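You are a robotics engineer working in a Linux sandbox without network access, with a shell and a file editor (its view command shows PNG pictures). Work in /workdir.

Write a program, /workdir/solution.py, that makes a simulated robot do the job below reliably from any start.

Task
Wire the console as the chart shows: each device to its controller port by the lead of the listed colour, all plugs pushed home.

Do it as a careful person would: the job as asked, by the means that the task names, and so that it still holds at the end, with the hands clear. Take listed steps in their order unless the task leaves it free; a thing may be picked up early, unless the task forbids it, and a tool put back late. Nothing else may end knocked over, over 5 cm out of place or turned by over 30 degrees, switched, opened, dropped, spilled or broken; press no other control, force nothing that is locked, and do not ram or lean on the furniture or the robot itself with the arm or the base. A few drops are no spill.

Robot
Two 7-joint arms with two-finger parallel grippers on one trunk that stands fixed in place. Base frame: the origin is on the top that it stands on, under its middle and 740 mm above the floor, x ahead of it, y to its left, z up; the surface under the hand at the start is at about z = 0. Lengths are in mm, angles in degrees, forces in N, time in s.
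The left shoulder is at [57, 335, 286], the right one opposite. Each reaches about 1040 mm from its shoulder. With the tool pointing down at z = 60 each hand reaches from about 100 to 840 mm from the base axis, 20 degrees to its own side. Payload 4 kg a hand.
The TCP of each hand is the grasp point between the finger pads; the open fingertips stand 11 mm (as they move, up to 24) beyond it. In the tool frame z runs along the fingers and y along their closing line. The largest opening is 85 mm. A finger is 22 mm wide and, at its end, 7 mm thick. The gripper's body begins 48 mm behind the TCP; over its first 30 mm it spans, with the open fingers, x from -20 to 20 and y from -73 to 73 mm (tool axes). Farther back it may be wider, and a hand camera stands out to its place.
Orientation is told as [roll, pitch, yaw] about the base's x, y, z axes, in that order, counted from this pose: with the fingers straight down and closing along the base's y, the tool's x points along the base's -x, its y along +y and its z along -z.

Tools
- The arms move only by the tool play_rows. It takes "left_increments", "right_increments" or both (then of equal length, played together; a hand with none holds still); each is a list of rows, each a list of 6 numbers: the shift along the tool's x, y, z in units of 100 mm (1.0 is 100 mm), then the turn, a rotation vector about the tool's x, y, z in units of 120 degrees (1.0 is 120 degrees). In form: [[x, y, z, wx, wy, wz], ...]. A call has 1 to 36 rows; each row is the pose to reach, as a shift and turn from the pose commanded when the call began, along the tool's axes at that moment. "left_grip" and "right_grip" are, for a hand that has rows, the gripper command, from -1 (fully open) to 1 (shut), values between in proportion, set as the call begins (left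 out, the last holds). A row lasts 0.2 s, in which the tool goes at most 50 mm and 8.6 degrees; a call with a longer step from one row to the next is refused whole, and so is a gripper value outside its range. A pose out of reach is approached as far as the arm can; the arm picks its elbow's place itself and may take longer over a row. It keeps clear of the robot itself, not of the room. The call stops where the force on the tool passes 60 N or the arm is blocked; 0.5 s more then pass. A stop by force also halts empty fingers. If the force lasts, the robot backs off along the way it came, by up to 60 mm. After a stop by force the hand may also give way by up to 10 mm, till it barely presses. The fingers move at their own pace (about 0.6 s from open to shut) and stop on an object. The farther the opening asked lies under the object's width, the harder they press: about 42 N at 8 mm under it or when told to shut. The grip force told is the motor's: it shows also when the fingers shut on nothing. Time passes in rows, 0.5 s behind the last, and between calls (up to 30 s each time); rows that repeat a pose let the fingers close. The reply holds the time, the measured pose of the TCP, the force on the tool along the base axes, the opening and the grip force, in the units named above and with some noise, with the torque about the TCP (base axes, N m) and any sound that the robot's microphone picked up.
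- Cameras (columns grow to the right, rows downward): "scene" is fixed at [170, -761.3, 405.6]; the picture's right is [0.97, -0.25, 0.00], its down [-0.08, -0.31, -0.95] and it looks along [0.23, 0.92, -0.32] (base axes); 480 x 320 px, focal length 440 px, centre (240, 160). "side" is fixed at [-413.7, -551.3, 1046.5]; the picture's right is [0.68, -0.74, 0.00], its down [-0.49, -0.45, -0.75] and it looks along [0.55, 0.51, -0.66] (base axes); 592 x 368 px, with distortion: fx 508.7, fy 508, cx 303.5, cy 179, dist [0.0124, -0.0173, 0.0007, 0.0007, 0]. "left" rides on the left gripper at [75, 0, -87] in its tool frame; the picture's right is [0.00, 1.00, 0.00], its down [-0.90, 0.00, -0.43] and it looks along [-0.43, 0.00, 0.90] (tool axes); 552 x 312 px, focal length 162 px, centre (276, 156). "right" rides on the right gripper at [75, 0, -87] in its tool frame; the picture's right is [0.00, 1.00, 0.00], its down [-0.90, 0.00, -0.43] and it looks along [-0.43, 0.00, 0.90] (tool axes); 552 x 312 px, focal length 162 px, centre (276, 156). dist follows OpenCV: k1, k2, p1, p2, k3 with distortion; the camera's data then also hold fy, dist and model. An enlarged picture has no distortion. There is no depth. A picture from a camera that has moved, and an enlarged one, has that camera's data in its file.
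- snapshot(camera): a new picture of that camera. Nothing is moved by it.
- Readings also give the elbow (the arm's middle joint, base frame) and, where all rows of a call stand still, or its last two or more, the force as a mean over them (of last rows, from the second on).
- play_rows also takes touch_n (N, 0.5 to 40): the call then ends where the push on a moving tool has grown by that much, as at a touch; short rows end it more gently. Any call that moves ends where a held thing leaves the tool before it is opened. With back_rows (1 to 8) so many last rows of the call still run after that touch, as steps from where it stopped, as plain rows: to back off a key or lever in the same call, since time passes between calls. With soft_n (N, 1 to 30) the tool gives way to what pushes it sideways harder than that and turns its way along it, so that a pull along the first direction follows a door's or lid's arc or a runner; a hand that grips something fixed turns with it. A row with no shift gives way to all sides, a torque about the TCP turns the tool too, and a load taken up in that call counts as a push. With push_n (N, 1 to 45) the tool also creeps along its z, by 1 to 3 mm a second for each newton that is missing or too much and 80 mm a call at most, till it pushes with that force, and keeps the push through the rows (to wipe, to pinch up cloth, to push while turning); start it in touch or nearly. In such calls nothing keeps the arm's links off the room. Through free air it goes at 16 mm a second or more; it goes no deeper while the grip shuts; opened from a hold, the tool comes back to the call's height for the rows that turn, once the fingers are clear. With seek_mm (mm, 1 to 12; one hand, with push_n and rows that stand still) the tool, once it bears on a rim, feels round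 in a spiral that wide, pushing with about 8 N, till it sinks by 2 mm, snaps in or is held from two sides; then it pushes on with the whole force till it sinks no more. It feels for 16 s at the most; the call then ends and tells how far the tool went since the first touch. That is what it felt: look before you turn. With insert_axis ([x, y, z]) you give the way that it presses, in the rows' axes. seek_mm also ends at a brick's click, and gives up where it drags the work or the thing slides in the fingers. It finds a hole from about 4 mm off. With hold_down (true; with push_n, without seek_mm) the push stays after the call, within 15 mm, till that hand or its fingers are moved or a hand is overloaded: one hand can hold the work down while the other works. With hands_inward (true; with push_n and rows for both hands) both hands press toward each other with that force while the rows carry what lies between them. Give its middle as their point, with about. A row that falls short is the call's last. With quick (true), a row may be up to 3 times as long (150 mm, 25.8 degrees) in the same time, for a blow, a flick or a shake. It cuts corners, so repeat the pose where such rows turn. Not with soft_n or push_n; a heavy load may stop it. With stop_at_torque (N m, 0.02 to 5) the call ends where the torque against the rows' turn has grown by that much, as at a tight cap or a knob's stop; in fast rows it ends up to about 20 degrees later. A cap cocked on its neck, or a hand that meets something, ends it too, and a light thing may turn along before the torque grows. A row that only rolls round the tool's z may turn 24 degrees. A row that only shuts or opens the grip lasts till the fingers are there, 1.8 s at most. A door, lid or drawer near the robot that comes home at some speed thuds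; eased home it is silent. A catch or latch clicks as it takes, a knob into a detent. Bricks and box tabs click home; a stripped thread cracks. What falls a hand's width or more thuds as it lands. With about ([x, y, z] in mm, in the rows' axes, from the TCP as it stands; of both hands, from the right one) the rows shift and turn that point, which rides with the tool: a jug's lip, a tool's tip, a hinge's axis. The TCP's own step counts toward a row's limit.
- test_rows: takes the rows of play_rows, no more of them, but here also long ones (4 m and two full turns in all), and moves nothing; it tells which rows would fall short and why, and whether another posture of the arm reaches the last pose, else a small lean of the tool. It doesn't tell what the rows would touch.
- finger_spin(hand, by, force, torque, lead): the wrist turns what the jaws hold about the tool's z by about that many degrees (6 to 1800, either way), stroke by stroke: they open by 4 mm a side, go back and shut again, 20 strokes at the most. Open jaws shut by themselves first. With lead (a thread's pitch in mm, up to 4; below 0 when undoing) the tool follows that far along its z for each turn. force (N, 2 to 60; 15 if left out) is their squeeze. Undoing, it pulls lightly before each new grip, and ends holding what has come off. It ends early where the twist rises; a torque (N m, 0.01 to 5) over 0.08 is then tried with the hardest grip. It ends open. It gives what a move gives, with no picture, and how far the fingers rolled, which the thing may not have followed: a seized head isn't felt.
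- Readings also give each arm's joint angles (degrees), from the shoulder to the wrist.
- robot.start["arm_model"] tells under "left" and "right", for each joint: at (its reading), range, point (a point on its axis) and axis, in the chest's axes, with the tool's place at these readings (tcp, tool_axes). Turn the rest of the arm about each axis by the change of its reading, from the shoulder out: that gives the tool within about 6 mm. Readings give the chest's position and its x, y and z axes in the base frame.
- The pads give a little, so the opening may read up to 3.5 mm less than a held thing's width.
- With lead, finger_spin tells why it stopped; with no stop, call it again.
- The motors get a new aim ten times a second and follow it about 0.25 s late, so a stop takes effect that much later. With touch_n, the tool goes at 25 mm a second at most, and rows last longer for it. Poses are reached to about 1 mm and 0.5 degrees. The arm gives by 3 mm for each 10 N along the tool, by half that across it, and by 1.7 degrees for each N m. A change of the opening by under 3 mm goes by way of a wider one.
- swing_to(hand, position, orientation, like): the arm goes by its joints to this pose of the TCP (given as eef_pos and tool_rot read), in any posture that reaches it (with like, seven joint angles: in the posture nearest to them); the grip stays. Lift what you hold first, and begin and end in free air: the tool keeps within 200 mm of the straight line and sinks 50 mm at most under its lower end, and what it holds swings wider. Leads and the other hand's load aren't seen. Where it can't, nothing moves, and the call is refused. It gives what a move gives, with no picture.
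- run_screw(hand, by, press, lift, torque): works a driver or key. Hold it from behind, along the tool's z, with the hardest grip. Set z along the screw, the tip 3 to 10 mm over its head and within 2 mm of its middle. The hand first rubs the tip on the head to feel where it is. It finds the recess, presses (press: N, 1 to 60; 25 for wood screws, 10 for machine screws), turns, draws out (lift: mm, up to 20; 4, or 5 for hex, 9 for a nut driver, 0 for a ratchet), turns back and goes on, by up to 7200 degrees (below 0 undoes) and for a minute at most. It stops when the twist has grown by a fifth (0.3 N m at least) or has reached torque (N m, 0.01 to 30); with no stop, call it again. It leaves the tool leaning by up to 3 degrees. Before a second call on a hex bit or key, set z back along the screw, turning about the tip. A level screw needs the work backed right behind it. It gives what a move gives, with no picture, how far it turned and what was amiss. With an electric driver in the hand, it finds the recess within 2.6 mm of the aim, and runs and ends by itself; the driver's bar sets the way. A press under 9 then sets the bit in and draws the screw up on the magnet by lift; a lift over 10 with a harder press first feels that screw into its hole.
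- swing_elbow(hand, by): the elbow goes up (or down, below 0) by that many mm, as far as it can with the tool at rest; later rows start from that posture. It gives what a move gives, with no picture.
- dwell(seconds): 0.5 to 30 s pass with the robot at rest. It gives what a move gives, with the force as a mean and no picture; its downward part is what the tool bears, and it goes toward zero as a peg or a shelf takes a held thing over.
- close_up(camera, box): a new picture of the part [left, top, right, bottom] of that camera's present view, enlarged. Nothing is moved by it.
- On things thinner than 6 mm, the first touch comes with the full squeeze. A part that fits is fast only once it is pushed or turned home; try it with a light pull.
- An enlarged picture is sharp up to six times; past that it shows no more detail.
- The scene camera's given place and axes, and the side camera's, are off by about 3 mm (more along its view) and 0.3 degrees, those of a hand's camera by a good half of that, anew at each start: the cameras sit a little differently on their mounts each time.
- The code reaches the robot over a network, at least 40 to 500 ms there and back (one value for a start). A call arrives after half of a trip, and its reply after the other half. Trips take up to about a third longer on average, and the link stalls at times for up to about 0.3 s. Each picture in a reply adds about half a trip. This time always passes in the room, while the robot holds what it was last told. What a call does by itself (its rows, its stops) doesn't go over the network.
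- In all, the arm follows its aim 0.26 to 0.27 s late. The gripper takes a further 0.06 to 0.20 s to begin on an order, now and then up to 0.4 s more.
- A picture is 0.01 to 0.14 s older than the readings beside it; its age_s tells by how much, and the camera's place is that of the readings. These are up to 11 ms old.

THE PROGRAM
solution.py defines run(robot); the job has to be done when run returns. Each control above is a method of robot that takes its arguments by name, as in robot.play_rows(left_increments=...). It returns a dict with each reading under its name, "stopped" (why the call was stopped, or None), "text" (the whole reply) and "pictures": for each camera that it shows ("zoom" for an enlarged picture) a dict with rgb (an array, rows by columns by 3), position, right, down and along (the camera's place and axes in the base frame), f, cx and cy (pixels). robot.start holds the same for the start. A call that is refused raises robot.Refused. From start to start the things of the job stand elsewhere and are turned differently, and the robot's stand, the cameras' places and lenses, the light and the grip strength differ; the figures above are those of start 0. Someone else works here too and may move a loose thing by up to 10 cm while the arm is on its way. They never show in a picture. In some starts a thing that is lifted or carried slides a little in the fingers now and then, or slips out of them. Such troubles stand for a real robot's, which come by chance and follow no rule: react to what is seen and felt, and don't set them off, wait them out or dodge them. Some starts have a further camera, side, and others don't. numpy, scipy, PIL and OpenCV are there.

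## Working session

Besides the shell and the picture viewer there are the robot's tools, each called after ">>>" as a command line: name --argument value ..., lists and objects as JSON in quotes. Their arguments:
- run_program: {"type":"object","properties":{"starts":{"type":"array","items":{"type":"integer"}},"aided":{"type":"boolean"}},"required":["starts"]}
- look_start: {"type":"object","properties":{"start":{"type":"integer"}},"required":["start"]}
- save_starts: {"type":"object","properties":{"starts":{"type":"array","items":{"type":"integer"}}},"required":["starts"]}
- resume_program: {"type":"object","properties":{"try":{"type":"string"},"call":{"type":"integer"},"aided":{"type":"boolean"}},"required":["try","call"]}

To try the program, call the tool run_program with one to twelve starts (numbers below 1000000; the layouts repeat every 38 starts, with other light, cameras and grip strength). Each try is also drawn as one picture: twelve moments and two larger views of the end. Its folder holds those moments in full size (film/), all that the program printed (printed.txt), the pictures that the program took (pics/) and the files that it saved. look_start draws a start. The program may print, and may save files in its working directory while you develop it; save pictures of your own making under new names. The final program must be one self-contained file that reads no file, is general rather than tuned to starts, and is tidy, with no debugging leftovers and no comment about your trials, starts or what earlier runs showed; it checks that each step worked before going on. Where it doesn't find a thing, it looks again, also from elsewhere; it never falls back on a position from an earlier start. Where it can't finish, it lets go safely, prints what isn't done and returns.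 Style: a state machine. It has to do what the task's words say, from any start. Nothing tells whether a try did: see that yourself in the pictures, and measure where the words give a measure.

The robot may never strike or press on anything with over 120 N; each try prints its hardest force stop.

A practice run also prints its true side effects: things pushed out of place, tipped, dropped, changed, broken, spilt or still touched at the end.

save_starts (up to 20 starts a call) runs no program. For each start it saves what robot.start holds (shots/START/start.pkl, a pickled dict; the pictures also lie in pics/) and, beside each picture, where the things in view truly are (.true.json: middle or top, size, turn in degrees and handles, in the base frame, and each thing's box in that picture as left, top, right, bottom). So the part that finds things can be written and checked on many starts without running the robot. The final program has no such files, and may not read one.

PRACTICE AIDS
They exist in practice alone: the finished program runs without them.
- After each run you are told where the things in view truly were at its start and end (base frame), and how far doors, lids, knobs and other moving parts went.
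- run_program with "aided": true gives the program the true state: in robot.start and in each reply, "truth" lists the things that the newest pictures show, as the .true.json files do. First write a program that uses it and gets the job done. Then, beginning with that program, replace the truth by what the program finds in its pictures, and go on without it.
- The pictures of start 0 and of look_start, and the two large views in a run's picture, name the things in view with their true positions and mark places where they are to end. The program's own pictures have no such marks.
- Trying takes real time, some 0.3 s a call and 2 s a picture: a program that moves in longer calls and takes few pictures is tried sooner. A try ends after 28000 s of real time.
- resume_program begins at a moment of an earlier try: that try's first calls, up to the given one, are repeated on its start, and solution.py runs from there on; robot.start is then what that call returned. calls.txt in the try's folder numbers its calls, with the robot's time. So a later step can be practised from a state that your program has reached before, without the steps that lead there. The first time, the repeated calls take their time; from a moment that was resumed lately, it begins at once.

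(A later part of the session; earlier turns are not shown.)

```bash
cd /workdir; cat dev/src/a_core.py dev/src/b_motion.py
```

```text
"""Wires the console as its chart shows.

The left hand does the work and the looking; the right arm is parked out of its way. A plug is
taken at a slant from behind, so that a quarter turn of the hand stands it over its socket with the
pin in full view of the hand camera. A plug that can't be taken like that is first laid down anew.
Lengths are in mm and angles in degrees, in the base frame unless a name says otherwise.
"""
import copy
import itertools
import re
import warnings
from dataclasses import dataclass
from functools import cached_property

import cv2
import numpy as np
from scipy.optimize import least_squares, linear_sum_assignment, minimize
from scipy.spatial.transform import Rotation

warnings.filterwarnings("ignore", "Gimbal lock")

UP = np.array([0.0, 0.0, 1.0])
TOOL_DOWN = np.diag([-1.0, 1.0, -1.0])

# The console, in its own frame: x along the rows, y from the ports to the devices.
DECK = 45.4
CONSOLE_HALF = np.array([160.0, 105.0])
RING = 9.0
PORTS = {f"{kind} {n + 1}": (first + 37.0 * n, -40.0)
         for kind, first in (("IN", -133.5), ("OUT", 22.5)) for n in range(4)}
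DEVICES = {name: (62.0 * (n - 2), 40.0) for n, name in
           enumerate(("START BUTTON", "GUARD SWITCH", "CUBE SENSOR", "READY LAMP", "BUZZER"))}
SOCKETS = {**PORTS, **DEVICES}

# The chart, in its own frame: x to the right along its foot, y toward its back.
CARD_HALF, CARD_HEIGHT, CARD_LEAN, STAND_DEPTH = 210.0, 302.0, np.radians(29.0), 193.0
CARD_ROWS = 209.5 - 44.7 * np.arange(5)
SWATCH = (-23.0, 108.0)

# A plug, along its axis from its middle toward the pin.
TIP, FACE, REAR, TAIL, RADIUS = 25.5, 11.5, -16.5, -25.5, 6.5
CORD = 390.0
COLOURS = ("red", "yellow", "green", "blue", "white")

# The hand, in the tool frame.
FINGERTIP, PAD_HALF = 24.0, 11.0
CAMERA_AT = np.array([75.0, 0.0, -87.0])
CAMERA_AXES = np.array([[0, 1, 0], [-0.9031, 0, -0.4294], [-0.4294, 0, 0.9031]]).T
OPEN, AJAR = 26.0, 20.0


class Setback(Exception):
    """A step didn't work; the job goes on from a new look."""


# ---------------------------------------------------------------- geometry

def unit(v):
    v = np.asarray(v, float)
    return v / np.maximum(np.linalg.norm(v, axis=-1, keepdims=True), 1e-9)


def heading(azimuth, pitch=0.0):
    a, p = np.broadcast_arrays(np.radians(azimuth), np.radians(pitch))
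    return np.stack([np.cos(a) * np.cos(p), np.sin(a) * np.cos(p), np.sin(p)], -1)


def azimuth_of(v):
    return np.degrees(np.arctan2(v[..., 1], v[..., 0]))


def angle_between(a, b):
    return np.degrees(np.arccos(np.clip((unit(a) * unit(b)).sum(-1), -1, 1)))


def frame(x, z):
    """Axes with this z and an x as near as may be to the given one."""
    z = unit(z)
    x = unit(x - z * (x * z).sum(-1, keepdims=True))
    x, z = np.broadcast_arrays(x, z)
    return np.stack([x, np.cross(z, x), z], -1)


def grid(*axes):
    return np.stack(np.meshgrid(*axes, indexing="ij"), -1).reshape(-1, len(axes)).astype(float)


def ramp(x, low, high):
    return np.clip((x - low) / (high - low), 0, 1)


def box_distance(points, low, high):
    out = np.maximum(low - points, points - high)
    return np.linalg.norm(np.maximum(out, 0), axis=-1) + np.minimum(out.max(-1), 0)


def segment_distance(points, a, b):
    along = b - a
    t = ((points - a) * along).sum(-1, keepdims=True) / (along * along).sum(-1, keepdims=True)
    return np.linalg.norm(points - a - np.clip(t, 0, 1) * along, axis=-1)


@dataclass
class Place:
    """Where a thing stands on the table."""
    x: float
    y: float
    yaw: float

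    @property
    def axes(self):
        return frame(heading(self.yaw), UP)

    def to_base(self, points):
        return np.asarray(points, float) @ self.axes.T + [self.x, self.y, 0]

    def to_own(self, points):
        return (np.asarray(points, float) - [self.x, self.y, 0]) @ self.axes


@dataclass(eq=False)
class Plug:
    """A plug's middle and the way its pin points."""
    middle: np.ndarray
    axis: np.ndarray

    def at(self, along):
        return self.middle + np.multiply.outer(along, self.axis)

    def to_base(self, position, axes):
        return Plug(position + axes @ self.middle, axes @ self.axis)

    def to_tool(self, position, axes):
        return Plug((self.middle - position) @ axes, self.axis @ axes)

    def balls(self):
        along = np.array([22.0, 16.0, 6.0, -2.5, -11.0, -21.0])
        return np.c_[self.at(along), [2.5, 2.5, RADIUS, RADIUS, RADIUS, 3.5]]


# ---------------------------------------------------------------- the arm and what is in its way

class Arm:
    """Kinematics of a seven-joint arm, for many postures at once."""

    def __init__(self, start, hand):
        model = start["arm_model"][hand]
        chest, turn = np.array(start["chest position"]), np.array(start["chest axes"]).T
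        points = np.vstack([model["point"], model["tcp"]]) @ turn.T + chest
        axes = unit(np.array(model["axis"]) @ turn.T)
        tool = turn @ np.array(model["tool_axes"]).T
        for j, angle in enumerate(model["at"]):
            back = Rotation.from_rotvec(-angle * axes[j], degrees=True).as_matrix()
            points[j + 1:] = points[j] + (points[j + 1:] - points[j]) @ back.T
            axes[j + 1:] = axes[j + 1:] @ back.T
            tool = back @ tool
        self.points, self.axes, self.tool = points, axes, Rotation.from_matrix(tool).as_matrix()
        self.low, self.high = np.array(model["range"]).T
        self.signs = np.round(axes[np.arange(7), [2, 1, 2, 1, 2, 1, 2]])
        self.shoulder = np.array([points[0, 0], points[0, 1], points[1, 2]])
        self.upper, self.fore, self.hand = np.diff(points[[1, 3, 5, 7], 2])
        self.crosses = np.cross(axes[:, None], np.eye(3)).transpose(0, 2, 1)

    def forward(self, q):
        """TCP, tool axes, joint points and joint axes of each posture."""
        q = np.radians(np.atleast_2d(q))
        turn = np.broadcast_to(np.eye(3), (len(q), 3, 3))
        point = np.broadcast_to(self.points[0], (len(q), 3))
        points, axes = [], []
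        for j, cross in enumerate(self.crosses):
            points.append(point)
            axes.append(turn @ self.axes[j])
            angle = q[:, j, None, None]
            turn = turn @ (np.eye(3) + np.sin(angle) * cross + (1 - np.cos(angle)) * (cross @ cross))
            point = point + turn @ (self.points[j + 1] - self.points[j])
        return point, turn @ self.tool, np.stack(points, 1), np.stack(axes, 1)

    def margin(self, q):
        return np.minimum(q - self.low, self.high - q).min(-1)

    def refine(self, q, position, axes=None, steps=3):
        """The postures nearest to q that reach the pose, or the position alone."""
        q = np.array(np.atleast_2d(q), float)
        for _ in range(steps):
            tcp, tool, points, joint_axes = self.forward(q)
            error = (position - tcp) / 300
            jacobian = np.cross(joint_axes, tcp[:, None] - points) / 300
            ease = np.ones(q.shape + (1,))
            if axes is None:
                ease = ramp(np.minimum(q - self.low, self.high - q), 4, 40)[..., None]
            else:
                turn = Rotation.from_matrix(axes @ tool.transpose(0, 2, 1)).as_rotvec()
                error = np.hstack([error, turn])
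                jacobian = np.concatenate([jacobian, joint_axes], 2)
            normal = jacobian.transpose(0, 2, 1) @ (ease * jacobian) + 1e-4 * np.eye(error.shape[1])
            q += np.degrees(((ease * jacobian) @ np.linalg.solve(normal, error[..., None]))[..., 0])
        return q

    def postures(self, position, axes):
        """Postures that reach a pose, over the elbow's places and both ways to bend the wrist."""
        reach = position - axes[:, 2] * self.hand - self.shoulder
        span = np.linalg.norm(reach)
        if not 255 < span < self.upper + self.fore - 12:
            return np.zeros((0, 7))
        line = frame(UP, reach)
        ahead = (self.upper ** 2 - self.fore ** 2 + span ** 2) / (2 * span)
        swivel = heading(np.arange(-100, 101, 10)) * np.sqrt(self.upper ** 2 - ahead ** 2)
        elbow = (swivel + ahead * UP) @ line.T
        hinge = np.cross(elbow, reach - elbow)
        upper, fore = (frame(np.cross(hinge, link), link) for link in (elbow, reach - elbow))
        shoulder = Rotation.from_matrix(upper).as_euler("ZYZ", degrees=True)
        wrist = Rotation.from_matrix(fore.transpose(0, 2, 1) @ axes @ self.tool.T).as_euler("ZYZ", degrees=True)
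        bend = angle_between(elbow, reach - elbow)[:, None]
        q = np.vstack([np.hstack([shoulder, bend, way]) for way in (wrist, wrist * [1, -1, 1] + [180, 0, 180])])
        q = (q * self.signs + 180) % 360 - 180
        q = q[self.margin(q) > 0]
        if len(q):
            q = self.refine(q, position, axes)
            q = q[(np.linalg.norm(self.forward(q)[0] - position, axis=1) < 1) & (self.margin(q) > 5)]
        return q


def hand_boxes(width):
    """The half of the hand at y > 0 as boxes (low corner, high corner); the fingers come first."""
    y = width / 2
    return np.array([
        [[-PAD_HALF, y, -14], [PAD_HALF, y + 7, FINGERTIP]],
        [[-PAD_HALF, y + 7, -14], [PAD_HALF, y + 13.5, 17]],
        [[-14, y, -35], [14, y + 36, -14]],
        [[-18, y, -50], [18, y + 48, -35]],
        [[-20, 0, -100], [20, 68, -50]],
        [[-55, 0, -125], [-32, 20, -82]],
        [[64, 0, -121], [96, 15, -88]],
        [[37, 0, -170], [78, 47, -135]],
        [[-38, 0, -200], [38, 38, -100]]], float)


def hand_points(width, boxes=slice(None)):
    corners = np.array([c for box in hand_boxes(width)[boxes] for c in itertools.product(*box.T)])
    return np.unique(np.vstack([corners, corners * [1, -1, 1]]), axis=0)


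class Room:
    """What the left arm has to keep clear of."""
    MAST = [((0, 0, 0), (0, 0, 60), 58), ((-100, 0, 100), (55, 0, 100), 35),
            ((-10, 0, 100), (-125, 0, 620), 30), ((-125, 0, 620), (-125, 0, 1200), 35)]

    def __init__(self):
        self.console = self.chart = self.wall = None
        self.posts = [(np.array(a, float), np.array(b, float), r) for a, b, r in self.MAST]
        self.standing = {}
        self.lying = []

    def socket(self, name):
        return self.console.to_base([*SOCKETS[name], DECK])

    def seated(self, name):
        return Plug(self.socket(name) + FACE * UP, -UP)

    def on_console(self, points, rim=0.0):
        return (np.abs(self.console.to_own(points)[..., :2]) < CONSOLE_HALF + rim).all(-1)

    def ground(self, points):
        return np.where(self.on_console(points), DECK, 0.0)

    def to_ground(self, points):
        """Distance to the table and the console's case."""
        gap = points[..., 2]
        if self.console:
            case = box_distance(self.console.to_own(points), np.r_[-CONSOLE_HALF, -50], np.r_[CONSOLE_HALF, DECK])
            gap = np.minimum(gap, case)
        return gap

    def to_things(self, points):
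        """Distance to the chart and the robot's own posts."""
        gap = np.min([segment_distance(points, a, b) - r for a, b, r in self.posts], 0)
        if not self.chart:
            return np.minimum(gap, points[..., 2] - CARD_HEIGHT)
        x, y, z = np.moveaxis(self.chart.to_own(points), -1, 0)
        sides = np.stack([np.abs(x) - CARD_HALF, np.maximum.reduce([
            z * np.sin(CARD_LEAN) - (y + 3) * np.cos(CARD_LEAN), z - CARD_HEIGHT * np.cos(CARD_LEAN), y - STAND_DEPTH])], -1)
        return np.minimum(gap, np.linalg.norm(np.maximum(sides, 0), axis=-1) + np.minimum(sides.max(-1), 0))

    def to_furniture(self, points):
        """Distance to those things and to the wall behind the chart."""
        gap = self.to_things(points)
        return np.minimum(gap, -self.wall.to_own(points)[..., 1]) if self.wall else gap

    def fixed_balls(self):
        """The devices and the standing plugs, as rows of centre and radius."""
        if not self.console:
            return np.zeros((0, 4))
        tops = np.array([[x + dx, 82 + dy, DECK + 8] for x, _ in DEVICES.values() for dx, dy in grid((-9, 9), (-6, 6))])
        devices = np.c_[self.console.to_base(tops), np.full(len(tops), 10.0)]
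        return np.vstack([devices] + [self.seated(name).balls() for name in self.standing])

    def balls(self):
        return np.vstack([self.fixed_balls()] + [plug.balls() - [0, 0, 0, 2] for plug in self.lying])

    def arches(self):
        """Where the cords rise from the standing plugs."""
        return np.array([[*self.socket(name) + 50 * UP, 30] for name in self.standing]).reshape(-1, 4)


def hand_to_balls(positions, axes, width, balls):
    """For each pose, the hand's least distance to the balls."""
    if not len(balls):
        return np.full(len(positions), 1000.0)
    local = (balls[:, :3] - positions[:, None]) @ axes
    local[..., 1] = np.abs(local[..., 1])
    boxes = hand_boxes(width)
    return (box_distance(local[:, :, None], boxes[:, 0], boxes[:, 1]).min(2) - balls[:, 3]).min(1)


def placed(points, positions, axes):
    return positions[:, None] + points @ axes.transpose(0, 2, 1)


def hand_fits(room, positions, axes, width):
    """Clearance of the hand at work: the fingertips may come within 1 mm of the ground."""
    tips, rest = (placed(hand_points(width, part), positions, axes) for part in (slice(2), slice(2, None)))
    edges = placed(grid((-PAD_HALF, PAD_HALF), (-width / 2 - 7, 0, width / 2 + 7), (-7, 0, 8, 16)), positions, axes)
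    gap = np.minimum.reduce([room.to_ground(rest).min(1) - 5, room.to_furniture(rest).min(1) - 12,
                             room.to_furniture(tips).min(1) - 5, room.to_ground(edges).min(1) + 4,
                             hand_to_balls(positions, axes, width, room.balls())])
    return np.where(room.to_ground(tips).min(1) > 0.8, gap, -1.0)


def links_gap(room, arm, q):
    """Clearance of the arm's links from the room, and of its hand from the arm itself."""
    tcp, _, joints, _ = arm.forward(q)
    elbow, wrist = joints[:, 3, None], joints[:, 5, None]
    share = np.linspace(0, 1, 6)[:, None]
    upper = elbow + share[:3] * (arm.shoulder - elbow)
    lower = np.concatenate([elbow + share * (wrist - elbow), wrist + 0.55 * share * (tcp[:, None] - wrist)], 1)
    links = np.concatenate([upper, lower], 1)
    hand = wrist + share * (tcp[:, None] - wrist)
    to_balls = np.linalg.norm(links[:, :, None] - room.balls()[:, :3], axis=-1).min((1, 2), initial=1000)
    return np.minimum.reduce([room.to_furniture(links).min(1) - 50, room.to_ground(links).min(1) - 52, to_balls - 55,
                              segment_distance(hand, arm.shoulder, elbow).min(1) - 125])


# ---------------------------------------------------------------- moving

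@dataclass
class Load:
    """A plug in the hand (tool frame), and the point that its cord is tied to, if any."""
    plug: Plug
    anchor: np.ndarray = None


class Hand:
    """One arm: its readings, its straight moves and its swings between postures."""

    def __init__(self, robot, side, room):
        self.robot, self.side, self.room = robot, side, room
        self.arm = Arm(robot.start, side)
        self.reply = robot.start
        self.aim = self.pose
        self.load = None

    def reading(self, name):
        return np.array(self.reply[f"{self.side}_{name}"], float)

    @property
    def pose(self):
        turn = Rotation.from_euler("xyz", self.reading("tool_rot"), degrees=True)
        return self.reading("eef_pos"), turn.as_matrix() @ TOOL_DOWN

    @property
    def joints(self):
        return self.reading("joint angles")

    @property
    def width(self):
        return float(self.reading("grip_width"))

    def heard(self, sound):
        return bool(re.search(rf"heard:.*{sound}", self.reply["text"]))

    def line(self, *goals, axes=None, width=None, step=40.0, **options):
        """Goes straight through the positions; tells whether it got to the last one."""
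        origin, start_axes = self.aim
        axes = start_axes if axes is None else axes
        turn = Rotation.from_matrix(start_axes.T @ axes).as_rotvec(degrees=True)
        path, last = [], origin
        for goal in goals:
            count = int(np.ceil(max(np.linalg.norm(goal - last) / step, np.linalg.norm(turn) / 8, 1)))
            path += list(np.linspace(last, goal, count + 1)[1:])
            last = goal
        turning = max(np.ceil(np.linalg.norm(turn) / 8), 1)
        rows = [[*((p - origin) @ start_axes / 100), *(turn / 120 * min((i + 1) / turning, 1))]
                for i, p in enumerate(path)]
        options[f"{self.side}_increments"] = np.array(rows).tolist()
        if width is not None:
            options[f"{self.side}_grip"] = 1 - 2 * width / 85
        try:
            self.reply = self.robot.play_rows(**options)
        except self.robot.Refused as refusal:
            raise Setback(f"a move was refused: {refusal}") from None
        arrived = not self.reply["stopped"] and np.linalg.norm(self.pose[0] - last) < 6
        self.aim = (np.array(last, float), axes) if arrived and "push_n" not in options else self.pose
        return arrived

    def grip(self, width):
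        self.line(self.aim[0], width=width)

    def swing(self, q):
        position, axes = (x[0] for x in self.arm.forward(q)[:2])
        angles = Rotation.from_matrix(axes @ TOOL_DOWN).as_euler("xyz", degrees=True)
        try:
            self.reply = self.robot.swing_to(hand=self.side, position=position.tolist(),
                                             orientation=angles.tolist(), like=q.tolist())
        except self.robot.Refused:
            return False
        arrived = not self.reply["stopped"] and np.linalg.norm(self.pose[0] - position) < 6
        self.aim = (position, axes) if arrived else self.pose
        if not arrived:
            raise Setback(f"a swing ended early: {self.reply['stopped']}")
        return True

    def gap(self, q):
        """Clearance of the whole arm, with what it holds, in each posture."""
        tcp, tool = self.arm.forward(q)[:2]
        points = hand_points(OPEN)
        if self.load:
            points = np.vstack([points, self.load.plug.at(TIP)])
        points = placed(points, tcp, tool)
        balls = np.vstack([self.room.balls(), self.room.arches()])
        return np.minimum.reduce([self.room.to_ground(points).min(1) - 10, self.room.to_furniture(points).min(1),
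                                  hand_to_balls(tcp, tool, OPEN, balls), links_gap(self.room, self.arm, q)])

    def passable(self, vias):
        """Whether swings through these postures stay clear, near their straight lines and within the cord's reach."""
        legs = [np.linspace(a, b, int(np.abs(b - a).max() / 4) + 3) for a, b in zip(vias, vias[1:])]
        if self.arm.margin(vias[1:]).min() < 4:
            return False
        tracks = [self.arm.forward(leg)[0] for leg in legs]
        for tcp in tracks:
            if (segment_distance(tcp, tcp[0], tcp[-1] + 1e-3).max() > (60 if self.load else 150)
                    or tcp[:, 2].min() < min(tcp[0, 2], tcp[-1, 2]) - 35):
                return False
        tcp = np.vstack(tracks)
        if self.load and self.load.anchor is not None:
            stretch = np.linalg.norm(tcp - self.load.anchor, axis=1)
            if stretch.max() > max(0.8 * CORD, stretch[0] + 5, stretch[-1] + 5):
                return False
        gap = self.gap(np.vstack(legs))
        near_ends = [gap[end] - 3 + 0.1 * np.linalg.norm(tcp - tcp[end], axis=1) for end in (0, -1)]
        return bool((gap >= np.minimum(np.minimum(*near_ends), 25)).all())

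    def route(self, start, goal, thorough=False):
        """The postures to swing through, the goal among them, or None."""
        ends = self.arm.forward([start, goal])[0]
        shapes = [(1, 0), (2, 0), (2, 50), (3, 30), (3, 90), (4, 60), (4, 160)]
        if thorough:
            shapes = [(5, 0), (6, 100), (6, 220), (5, 320)]
        for count, rise in shapes:
            vias = np.linspace(start, goal, count + 1)
            if count > 1:
                track = np.linspace(*ends, count + 1)[1:-1] + rise * UP
                vias[1:-1] = self.arm.refine(vias[1:-1], track, steps=5)
            if self.passable(vias):
                return vias[1:]
        return None

    def travel(self, goals):
        """Goes to the first of the postures that there is a way to, and returns its index."""
        for thorough in (False, True):
            for index, goal in enumerate(goals):
                vias = self.route(self.joints, goal, thorough)
                if vias is not None and all(self.swing(q) for q in vias):
                    return index
        raise Setback("there is no free way for the arm")

    def strain(self, q):
        """How awkward each posture is, in the units of joint travel."""
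        return (6 * np.maximum(22 - self.arm.margin(q), 0) + 4 * np.maximum(20 - np.abs(q[:, 5]), 0)
                + 0.8 * np.maximum(np.abs(q[:, 2]) - 35, 0)
                + 1.5 * np.maximum(70 - links_gap(self.room, self.arm, q), 0))

    def stances(self, position, axes, shifts=()):
        """Postures at a pose from which straight moves by each of the shifts are free."""
        q = self.arm.postures(position, axes)
        if len(q):
            q = q[links_gap(self.room, self.arm, q) > 8]
        for shift in shifts:
            if len(q):
                there = self.arm.refine(q, position + shift, axes, steps=4)
                q = q[(self.arm.margin(there) > 6) & (links_gap(self.room, self.arm, there) > 3)
                      & (np.abs(there - q).max(1) < 45)
                      & (np.linalg.norm(self.arm.forward(there)[0] - position - shift, axis=1) < 1)]
        return q

    def stances_to_look(self, eye, points, across=None):
        """Postures, best first, that have the camera at the eye and the points in clear view.

        With across, those come first in which the picture's right points that way.
        """
        sight = unit(unit(points - eye).mean(0))
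        found, costs = [np.zeros((0, 7))], [np.zeros(0)]
        for azimuth, dip in grid(np.arange(0, 360, 20), (-0.15, -0.4)):
            axes = frame(heading(azimuth) + 0.01 * UP, sight) @ frame(np.array([1.0, 0, 0]), np.array([dip, 0, 1])).T
            hidden = 1 - in_clear_view((points - eye) @ axes @ CAMERA_AXES).mean()
            q = self.arm.postures(eye - axes @ CAMERA_AT, axes) if hidden < 0.5 else []
            if len(q):
                found.append(q)
                askew = 0 if across is None else angle_between(axes[:, 1], across)
                costs.append(1500 * hidden + 3 * askew + joint_travel(q, self.joints))
        q, cost = np.vstack(found), np.concatenate(costs)
        if not len(q):
            return q
        order = np.argsort(cost + self.strain(q))
        return q[order[self.gap(q)[order] > 20]]


def in_clear_view(local):
    """Whether points, in the camera's frame, are in its picture and not behind the fingers."""
    x, y = np.moveaxis(local[..., :2] / np.maximum(local[..., 2:], 1.0), -1, 0)
    return (np.abs(x) < 1.68) & (np.abs(y) < 0.94) & (y < 0.055 + 0.42 * np.maximum(np.abs(x) - 0.22, 0))


def joint_travel(a, b):
    return np.linalg.norm((a - b) * [1, 1, 0.7, 1, 0.8, 1, 0.8], axis=-1)
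```

```bash
cd /workdir; cat dev/src/g_plan.py dev/src/h_job.py
```

```text
# ---------------------------------------------------------------- planning

PLUGGING_SLANTS = (35, 30, 42, 50)
CARRYING_SLANTS = (90, 70, 110, 50, 130, 35, 145)
BITE, STANDOFF, DROP, LIFT, HOVER, BACK = 5.3, 70.0, 18.0, 75.0, 95.0, 45.0


def grip_of(slant, flipped=False):
    """A plug in the tool frame, taken with the fingers at this angle to it and their tips just off the ground."""
    acute = np.radians(min(slant, 180 - slant))
    if slant in PLUGGING_SLANTS and not flipped:
        corner = FACE - 4.4 - 2 * PAD_HALF * np.sin(acute)
    else:
        corner = (FACE + REAR) / 2 - np.sign(90.1 - slant) * min(BITE * (np.tan(acute) - 1 / np.tan(acute)) / 2, PAD_HALF)
    sine, cosine = np.sin(np.radians(slant)), np.cos(np.radians(slant))
    axis, up = np.array([sine, 0, cosine]), np.array([cosine, 0, -sine])
    middle = np.array([-PAD_HALF * np.sign(90.1 - slant), 0, FINGERTIP]) + BITE * up - corner * axis
    mirror = [-1 if flipped else 1, 1, 1]
    return Plug(middle * mirror, axis * mirror)


def taking_pose(plug, grip):
    """The hand's pose that holds a lying plug by this grip; also for many plugs at once."""
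    axes = frame(-UP, plug.axis) @ frame(UP, grip.axis).T
    return plug.middle - axes @ grip.middle, axes


def seated_pose(socket, grip, side):
    """The hand's pose that has the held plug home in the socket, with the camera on the given side."""
    axes = frame(heading(side), -UP) @ frame(-UP, grip.axis).T
    return socket - axes @ grip.at(FACE), axes


def standoff(position, axes):
    """Where the hand waits before it takes a plug, which it sees from there just beyond the fingertips."""
    back = unit(np.array([0.15, 0, 1]) if axes[2, 0] > 0.3 else np.array([0.45, 0, 1]))
    return position - STANDOFF * axes @ back + (DROP if axes[2, 0] > 0.3 else 0) * UP


@dataclass
class Step:
    """A way for the hand to work: its pose and opening, its grip, and the posture to begin from."""
    position: np.ndarray
    axes: np.ndarray
    width: float
    grip: Plug
    posture: np.ndarray
    cost: float

    @property
    def plug(self):
        return self.grip.to_base(self.position, self.axes)


def best_of(steps, count=12):
    return sorted(steps, key=lambda step: step.cost)[:count]


class Planner:
    """Chooses how to take, lay down and plug in."""

    def __init__(self, room, hand):
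        self.room, self.hand = room, hand

    def room_to_take(self, plug, grip):
        """The opening with which the hand fits around a lying plug, and the clearance it has then."""
        position, axes = taking_pose(plug, grip)
        above = position + DROP * UP
        path = np.vstack([position + np.outer([0, 0.5, 2], DROP * UP), np.linspace(above, standoff(position, axes), 4)])
        room = copy.copy(self.room)
        room.lying = [other for other in room.lying if np.linalg.norm(other.middle - plug.middle) > 9]
        wide, narrow = (hand_fits(room, path, np.tile(axes, (len(path), 1, 1)), width).min() for width in (OPEN, AJAR))
        return (OPEN, wide) if wide > min(3, narrow - 1) else (AJAR, narrow - 1)

    def takings(self, plug, grip, view=None):
        """The ways to take a lying plug by this grip."""
        position, axes = taking_pose(plug, grip)
        width, gap = self.room_to_take(plug, grip)
        if gap < 0:
            return []
        wait = standoff(position, axes)
        q = self.hand.stances(wait, axes, [position - wait, position + LIFT * UP - wait])
        cost = 15 * max(4 - gap, 0) + 3 * max(-hand_to_balls(position[None], axes[None], width, self.room.arches())[0], 0)
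        if view:
            tips = grid(np.arange(-12, 5, 4), np.outer((-1, 1), (10, width / 2 + 2, width / 2 + 7)).ravel())
            feet = plug.middle + tips @ [plug.axis, axes[:, 1]] - 4.5 * UP
            cost += 1500 * clutter(view, self.room, feet).mean()
        return self.steps(position, axes, width, grip, q, cost)

    def steps(self, position, axes, width, grip, postures, cost):
        strains = self.hand.strain(postures) if len(postures) else []
        return [Step(position, axes, width, grip, q, cost + strain) for q, strain in zip(postures, strains)]

    def pluggings(self, name, grip, cord_way):
        """The ways to bring a held plug home; its cord leaves on the side away from the camera."""
        steps = []
        for side in np.arange(0, 360, 15) + self.room.console.yaw:
            position, axes = seated_pose(self.room.socket(name), grip, side)
            gap = self.room_to_plug(position, axes)
            if gap > 1:
                q = self.hand.stances(position + HOVER * UP, axes, [-HOVER * UP, -HOVER * UP - BACK * axes[:, 2]])
                brush = max(-hand_to_balls(position[None], axes[None], AJAR, self.room.arches())[0], 0)
                cost = 15 * max(4 - gap, 0) + 3 * brush + 0.008 * angle_between(-heading(side), cord_way) ** 2
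                steps += self.steps(position, axes, AJAR, grip, q, cost)
        return steps

    def room_to_plug(self, position, axes):
        path = position + np.vstack([np.outer([0, 15, 30, 50, HOVER], UP), np.outer([-20, -BACK], axes[:, 2])])
        return hand_fits(self.room, path, np.tile(axes, (len(path), 1, 1)), AJAR + 2).min()

    def from_here(self, steps, weight=1.0):
        """The best of the steps, counting the way to them."""
        for step in steps:
            step.cost += weight * joint_travel(step.posture, self.hand.joints)
        return best_of(steps)

    def direct(self, plugs, name, view, cord_way):
        """The best ways to take one of the plugs so that it can be plugged in."""
        steps = []
        for slant in PLUGGING_SLANTS:
            grip = grip_of(slant)
            takings = [step for plug in plugs for step in self.takings(plug, grip, view)]
            ends = self.pluggings(name, grip, cord_way) if takings else []
            postures, costs = np.array([end.posture for end in ends]), np.array([end.cost for end in ends])
            for step in takings if ends else ():
                step.cost += (joint_travel(step.posture, postures) + costs).min() + 5 * abs(slant - PLUGGING_SLANTS[0])
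                steps.append(step)
            if min((step.cost for step in steps), default=np.inf) < 220:
                break
        return self.from_here(steps, 0.3)

    def aside(self, plugs, view):
        """The best ways to take one of the plugs only to lay it down elsewhere."""
        steps = []
        for plug, slant, flipped in itertools.product(plugs, CARRYING_SLANTS, (False, True)):
            for step in self.takings(plug, grip_of(slant, flipped), view):
                step.cost += 2 * abs(slant - 90)
                steps.append(step)
        return self.from_here(steps, 0.3)

    def layings(self, grip, views, anchor, origin):
        """The best ways to lay the held plug on bare table so that it can be taken at a slant."""
        room = self.room
        spots = room.console.to_base(grid(np.arange(-420, 331, 25), np.arange(-300, 301, 25), (RADIUS,)))
        spots = spots[~room.on_console(spots, 30) & (room.to_furniture(spots) > 50)]
        patches = spots[:, None] + np.vstack([r * heading(np.arange(0, 360, 20)) for r in (10, 22, 34)]) - 5 * UP
        bare = np.max([view.sample(view.colours["wood"], patches) * view.sees(patches) for view in views], 0).mean(1)
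        azimuths = np.arange(0, 360, 30)
        plugs = Plug(spots[bare > 0.7].repeat(len(azimuths), 0), np.tile(heading(azimuths), ((bare > 0.7).sum(), 1)))
        costs = (900 * (1 - bare[bare > 0.7].repeat(len(azimuths))) + 0.5 * angle_between(plugs.axis, origin.axis)
                 + 0.5 * np.linalg.norm(plugs.middle - origin.middle, axis=1))
        if anchor is not None:
            stretch = np.linalg.norm((plugs.at(TAIL - 35) - anchor)[:, :2], axis=1)
            costs += np.where(stretch < 0.75 * CORD, 6 * np.maximum(stretch - 0.55 * CORD, 0), np.inf)
        retake = grip_of(PLUGGING_SLANTS[0])
        steps, places = [], 0
        for batch in np.array_split(np.argsort(costs)[:np.isfinite(costs).sum()], 20):
            some = Plug(plugs.middle[batch], plugs.axis[batch])
            for k in batch[hand_fits(room, *taking_pose(some, retake), OPEN + 16) > 3] if len(batch) else ():
                plug = Plug(plugs.middle[k], plugs.axis[k])
                later = self.takings(plug, retake)
                for step in self.takings(plug, grip) if len(later) > 2 else ():
                    step.cost += costs[k] + best_of(later)[0].cost
                    steps.append(step)
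                places += bool(steps) and np.allclose(steps[-1].plug.middle, plug.middle)
                if places > 12:
                    return self.from_here(steps)
        return self.from_here(steps)


# ---------------------------------------------------------------- the job

def around(point, half, heights=(0.0,)):
    """The corners and middle of a level square about a point, at each height over it."""
    return point + grid((-half, 0, half), (-half, 0, half), heights)


class Job:
    """The state machine. Each state is a method that does one step, checks it and returns the next state."""
    SETBACKS = 30

    def __init__(self, robot):
        self.robot, self.room = robot, Room()
        self.hand = Hand(robot, "left", self.room)
        self.eye = Eye(robot, self.hand)
        self.planner = Planner(self.room, self.hand)
        self.leads = {}
        self.last_seen = {}
        self.views = []
        self.colour = self.socket = self.step = None
        self.setbacks = 0

    def run(self):
        state = self.make_room
        while state:
            try:
                state = state()
            except Setback as setback:
                print(f"Setback in '{state.__name__}': {setback}.")
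                self.setbacks += 1
                state = self.recover if self.setbacks < self.SETBACKS else None

    @property
    def anchor(self):
        """Where the cord of the present lead is tied by a plug that is home."""
        names = [name for name in self.leads[self.colour] if name in self.room.standing]
        return self.room.seated(names[0]).at(TAIL) if names else None

    @property
    def cord_way(self):
        return -self.room.console.axes[:, 0]

    # ---- getting to know the place

    def make_room(self):
        """Raises both hands and draws the right arm back."""
        right = Hand(self.robot, "right", self.room)
        right.line(right.pose[0] * [1, 1, 0] + 430 * UP)
        right.swing(np.array([0, -30, 0, 100, 0, 95, right.joints[6]]))
        joints, own = right.arm.forward(right.joints)[2][0], self.hand.arm.shoulder
        self.room.posts += [(joints[0] * [1, 1, 0], joints[1], 55), (joints[1], joints[3], 55), (joints[3], joints[5], 55),
                            (joints[5], right.pose[0], 100), (own * [1, 1, 0], own, 50)]
        self.hand.line(self.hand.pose[0] * [1, 1, 0] + 430 * UP, width=OPEN)
        return self.seek_console

    def seek_console(self):
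        for x, y in ((330, 90), (300, -120), (350, 300), (230, 60)):
            view = self.eye.look([np.array([x, y, z]) for z in (560.0, 500.0)], around(np.array([x, y, 0.0]), 300))
            console, score = find_console(view, (x, y))
            if score > 0.5:
                self.room.console = fit_console([view], console)[0]
                self.eye.white = panel_colour(view, self.room.console)
                return self.seek_chart
        raise Setback("the console isn't found")

    def seek_chart(self):
        console = self.room.console
        behind = console.to_base(grid((-260, 0, 260), (130, 230), (0,)))
        points = np.vstack([behind, behind + console.axes[:, 1] * 110 + 200 * UP])
        for x, y, z in np.roll([(0, -50, 470), (-100, 0, 470), (80, -90, 450)], -self.setbacks, 0):
            view = self.eye.look([console.to_base([x, y, z]), console.to_base([x - 60, y, z + 30])], points)
            chart, score = find_chart(view, console)
            if score > 0.4:
                self.chart_view = self.eye.shoot(chart.to_base(on_card(*grid((-220, 220), (0, 245)).T)))
                self.room.chart = chart = find_chart(self.chart_view, console)[0]
                self.room.wall = self.room.wall or Place(*chart.to_base([0, STAND_DEPTH + 35, 0])[:2], chart.yaw)
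                return self.study_console
        raise Setback("the chart isn't found")

    def study_console(self):
        """Looks at the console from all sides: that tells how the camera sits. Reads the chart by its labels."""
        console = self.room.console
        rings = console.to_base(grid((-150, 0, 150), (-80, 55), (DECK,)))
        views, labels = [], {}
        for place, turned in (((120, -90, 270), 0), ((0, -20, 300), 0), ((0, -20, 300), 1), ((-190, -20, 250), 0)):
            places = [console.to_base(np.add(place, shift)) for shift in ((0, 0, 0), (-50, 0, 0), (-50, -30, 50))]
            views.append(self.eye.look(places, rings, -views[-1].axes[:, 0] if turned else None))
            if len(views) == 2:
                near = [self.eye.shoot(console.to_base(grid(xs, (-80, 30), (DECK,)))) for xs in ((-158, 5), (-32, 158))]
        self.room.console, self.eye.mount = fit_console(views, console, calibrate=True)
        self.eye.white = panel_colour(views[1], self.room.console)
        for view in near:
            view.remount(self.eye.mount)
        for name, (x, _) in SOCKETS.items():
            labels[name] = label_words(near[x >= 0], self.room.console, name)
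        rows = read_chart(self.chart_view, self.room.chart, labels)
        print("The chart says:", "; ".join(f"{device} to {port} by {colour}" for device, colour, port in rows))
        self.leads = {colour: sorted((device, port), key=SOCKETS.get) for device, colour, port in rows}
        return self.choose

    # ---- one plug after the other

    def choose(self):
        """Picks the next socket: the leads go in from the end of the console at which they lie."""
        open_ends = [(SOCKETS[names[1]][0], colour, name) for colour, names in self.leads.items()
                     for name in names if name not in self.room.standing]
        if not open_ends:
            return self.inspect
        _, self.colour, self.socket = min(open_ends, key=lambda end: end[0])
        return self.find_plug

    def lookouts(self):
        """Where to look for a plug, the likeliest first: (camera places, points to take in)."""
        console = self.room.console
        if self.colour in self.last_seen:
            spot = self.last_seen[self.colour] * [1, 1, 0]
            if self.anchor is not None:
                spot += 50 * unit((self.anchor - spot) * [1, 1, 0])
            yield [spot + [x, 0, 330] for x in (0, 80, -80, 160)], around(spot, 140)
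        for x, y, half in ((-270, 0, (110, 290)), (-270, -170, (200, 160)), (-270, 190, (200, 160)),
                           (0, -40, (220, 190)), (-480, 0, (130, 290)), (240, -40, (130, 220))):
            points = console.to_base(grid((x - half[0], x, x + half[0]), (y - half[1], y, y + half[1]), (0,)))
            yield [console.to_base([x + dx, y + dy, 380]) for dx, dy in ((0, 0), (0, 80), (0, -80), (-90, 0))], points

    def find_plug(self):
        for places, points in self.lookouts():
            try:
                view = self.eye.look(places, points)
            except Setback:
                continue
            plugs = self.note_plugs(view)
            self.views = self.views[-3:] + [view]
            if plugs:
                self.last_seen[self.colour] = np.mean([plug.middle for plug in plugs], 0)
                self.plugs = plugs
                return self.approach
        raise Setback(f"no loose {self.colour} plug is found")

    def note_plugs(self, view):
        """Brings the list of lying plugs up to date, and returns those of the present lead."""
        found = find_plugs(view, self.room)
        self.room.lying = [plug for plug in self.room.lying if not view.sees(plug.middle)] + sum(found.values(), [])
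        return found[self.colour][:2 if self.anchor is None else 1]

    def approach(self):
        view = self.views[-1]
        steps = self.planner.direct(self.plugs, self.socket, view, self.cord_way)
        self.direct = bool(steps)
        steps = steps or self.planner.aside(self.plugs, view)
        if not steps:
            raise Setback(f"the hand has no room at the {self.colour} plug")
        self.step = steps[self.hand.travel([step.posture for step in steps])]
        print(f"Taking a {self.colour} plug at {np.round(self.step.plug.middle)}, slant {angle_between(self.step.grip.axis, UP):.0f}.")
        return self.take

    def take(self):
        """Looks at the plug from near, and grips it if it still lies there."""
        hand, step = self.hand, self.step
        view = self.eye.shoot(around(step.plug.middle, 40))
        plug, score = fit_plug([view], self.colour, step.plug, np.eye(3)[:2], [UP], 1.3)
        print("   near", round(score, 2), np.round(plug.middle - step.plug.middle, 1), np.round(angle_between(plug.axis, step.plug.axis)))
        if score < 0.6:
            raise Setback(f"the {self.colour} plug isn't where it was seen")
        position, axes = taking_pose(plug, step.grip)
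        if not hand.line(position + DROP * UP, axes=axes, width=step.width, step=25):
            raise Setback("the hand was stopped on its way to the plug")
        hand.line(position, touch_n=6, step=3)
        if hand.pose[0][2] - position[2] > 2.5:
            raise Setback("the fingers came down on something")
        hand.grip(0)
        if not 10.5 < hand.width < 15:
            raise Setback(f"the fingers closed to {hand.width:.0f} mm, not on a plug")
        held = plug.to_tool(*hand.pose)
        held = Plug(held.middle * [1, 0, 1], unit(held.axis * [1, 0, 1]))
        hand.load = Load(held, self.anchor)
        self.room.lying = [other for other in self.room.lying if np.linalg.norm(other.middle - plug.middle) > 12]
        self.held_view()
        hand.line(hand.aim[0] + LIFT * UP, step=25)
        self.check_grip()
        return self.carry if self.direct else self.lay_down

    def held_view(self, also=np.zeros((0, 3))):
        plug = self.hand.load.plug.to_base(*self.hand.pose)
        view = self.eye.shoot(np.vstack([around(plug.at(s), 9, (-9, 9)) for s in (TIP, TAIL - 8)] + [also]))
        axes = self.hand.pose[1]
        fitted, score = fit_plug([view], self.colour, plug, axes.T[[0, 2]], axes.T[[1]], 0.7)
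        print("   held", round(score, 2), np.round((fitted.at(TIP) - plug.at(TIP)) @ frame(view.axes[:, 1], plug.axis), 1), np.round(angle_between(plug.axis, fitted.axis), 1))
        return view

    def check_grip(self):
        if self.hand.width < 10.5:
            self.hand.load = None
            raise Setback(f"the {self.colour} plug slipped out of the fingers")

    def lay_down(self):
        hand = self.hand
        steps = self.planner.layings(self.step.grip, self.views, self.anchor, self.step.plug)
        if not steps:
            raise Setback("there is no place to lay the plug")
        step = steps[hand.travel([step.posture for step in steps])]
        self.check_grip()
        hand.line(step.position + DROP * UP, step=25)
        hand.line(step.position + 0.3 * UP, touch_n=4, step=3)
        hand.grip(step.width)
        hand.load = None
        hand.line(hand.aim[0] + LIFT * UP, step=25)
        self.last_seen[self.colour] = step.plug.middle
        return self.find_plug

    def carry(self):
        hand = self.hand
        steps = self.planner.from_here(self.planner.pluggings(self.socket, hand.load.plug, self.cord_way))
        self.step = steps[hand.travel([step.posture for step in steps])]
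        self.check_grip()
        return self.aim

    def aim(self):
        hand, room = self.hand, self.room
        view = self.held_view(around(room.socket(self.socket), 45))
        rings = find_rings(view, room.console, [name for name in SOCKETS if name not in room.standing], 8)
        if rings:
            print("   rings", list(rings), np.round(ring_errors(view, room.console, rings).mean(0), 2))
        position = self.step.position
        if not hand.line(position + 22 * UP, step=20):
            raise Setback("the hand was stopped on its way to the socket")
        self.check_grip()
        view = self.held_view(around(room.socket(self.socket), 13))
        rings = find_rings(view, room.console, [self.socket], 5)
        if rings:
            print("   ring", np.round(ring_errors(view, room.console, rings).mean(0), 2))
        return self.push

    def depth(self):
        return DECK - self.hand.load.plug.to_base(*self.hand.pose).at(TIP)[2]

    def push(self):
        hand, position = self.hand, self.step.position
        hand.line(position, touch_n=4, step=2)
        print("   touch at", round(self.depth(), 1))
        snapped = hand.heard("snap")
        if self.depth() < 3:
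            self.held_view(around(self.room.socket(self.socket), 13))
            hand.line(hand.aim[0], hand.aim[0], push_n=20, seek_mm=5, insert_axis=hand.load.plug.axis.tolist())
        else:
            for extra in (3, 6, 9):
                hand.line(position - extra * UP, touch_n=25, step=2)
                snapped |= hand.heard("snap")
                if snapped:
                    break
        snapped |= hand.heard("snap")
        print("   depth", round(self.depth(), 1), snapped)
        if not snapped:
            hand.line(position + HOVER * UP, step=20)
            raise Setback(f"the plug didn't go home in {self.socket}")
        return self.let_go

    def let_go(self):
        hand = self.hand
        hand.aim = hand.pose
        hand.grip(AJAR + 2)
        hand.load = None
        hand.line(hand.aim[0] - BACK * hand.aim[1][:, 2], step=20)
        plug = self.room.seated(self.socket)
        view = self.eye.shoot(around(plug.middle, 20, (-20, 35)))
        fitted, score = fit_plug([view], self.colour, plug, [UP], [], 1.0)
        print("   standing", round(score, 2), np.round(fitted.middle[2] - plug.middle[2], 1))
        self.room.standing[self.socket] = self.colour
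        hand.line(hand.aim[0] + 70 * UP, step=25)
        print(f"The {self.colour} plug is home in {self.socket}.")
        return self.choose

    def inspect(self):
        console = self.room.console
        for place in ((0, -230, 260), (0, -20, 380), (-260, -60, 260)):
            self.eye.look([console.to_base(np.add(place, shift)) for shift in ((0, 0, 0), (-50, 40, 30))], console.to_base(grid((-170, 170), (-70, 70), (DECK, 100))))
        return None

    def recover(self):
        hand = self.hand
        if self.setbacks > 5:
            return None
        if hand.load:
            return self.lay_down
        if hand.pose[0][2] < 130:
            hand.line(hand.pose[0] + 8 * UP, width=OPEN, step=2)
            hand.line(hand.pose[0] + LIFT * UP, step=25)
        return self.choose if self.leads else self.seek_console


def run(robot):
    Job(robot).run()
```

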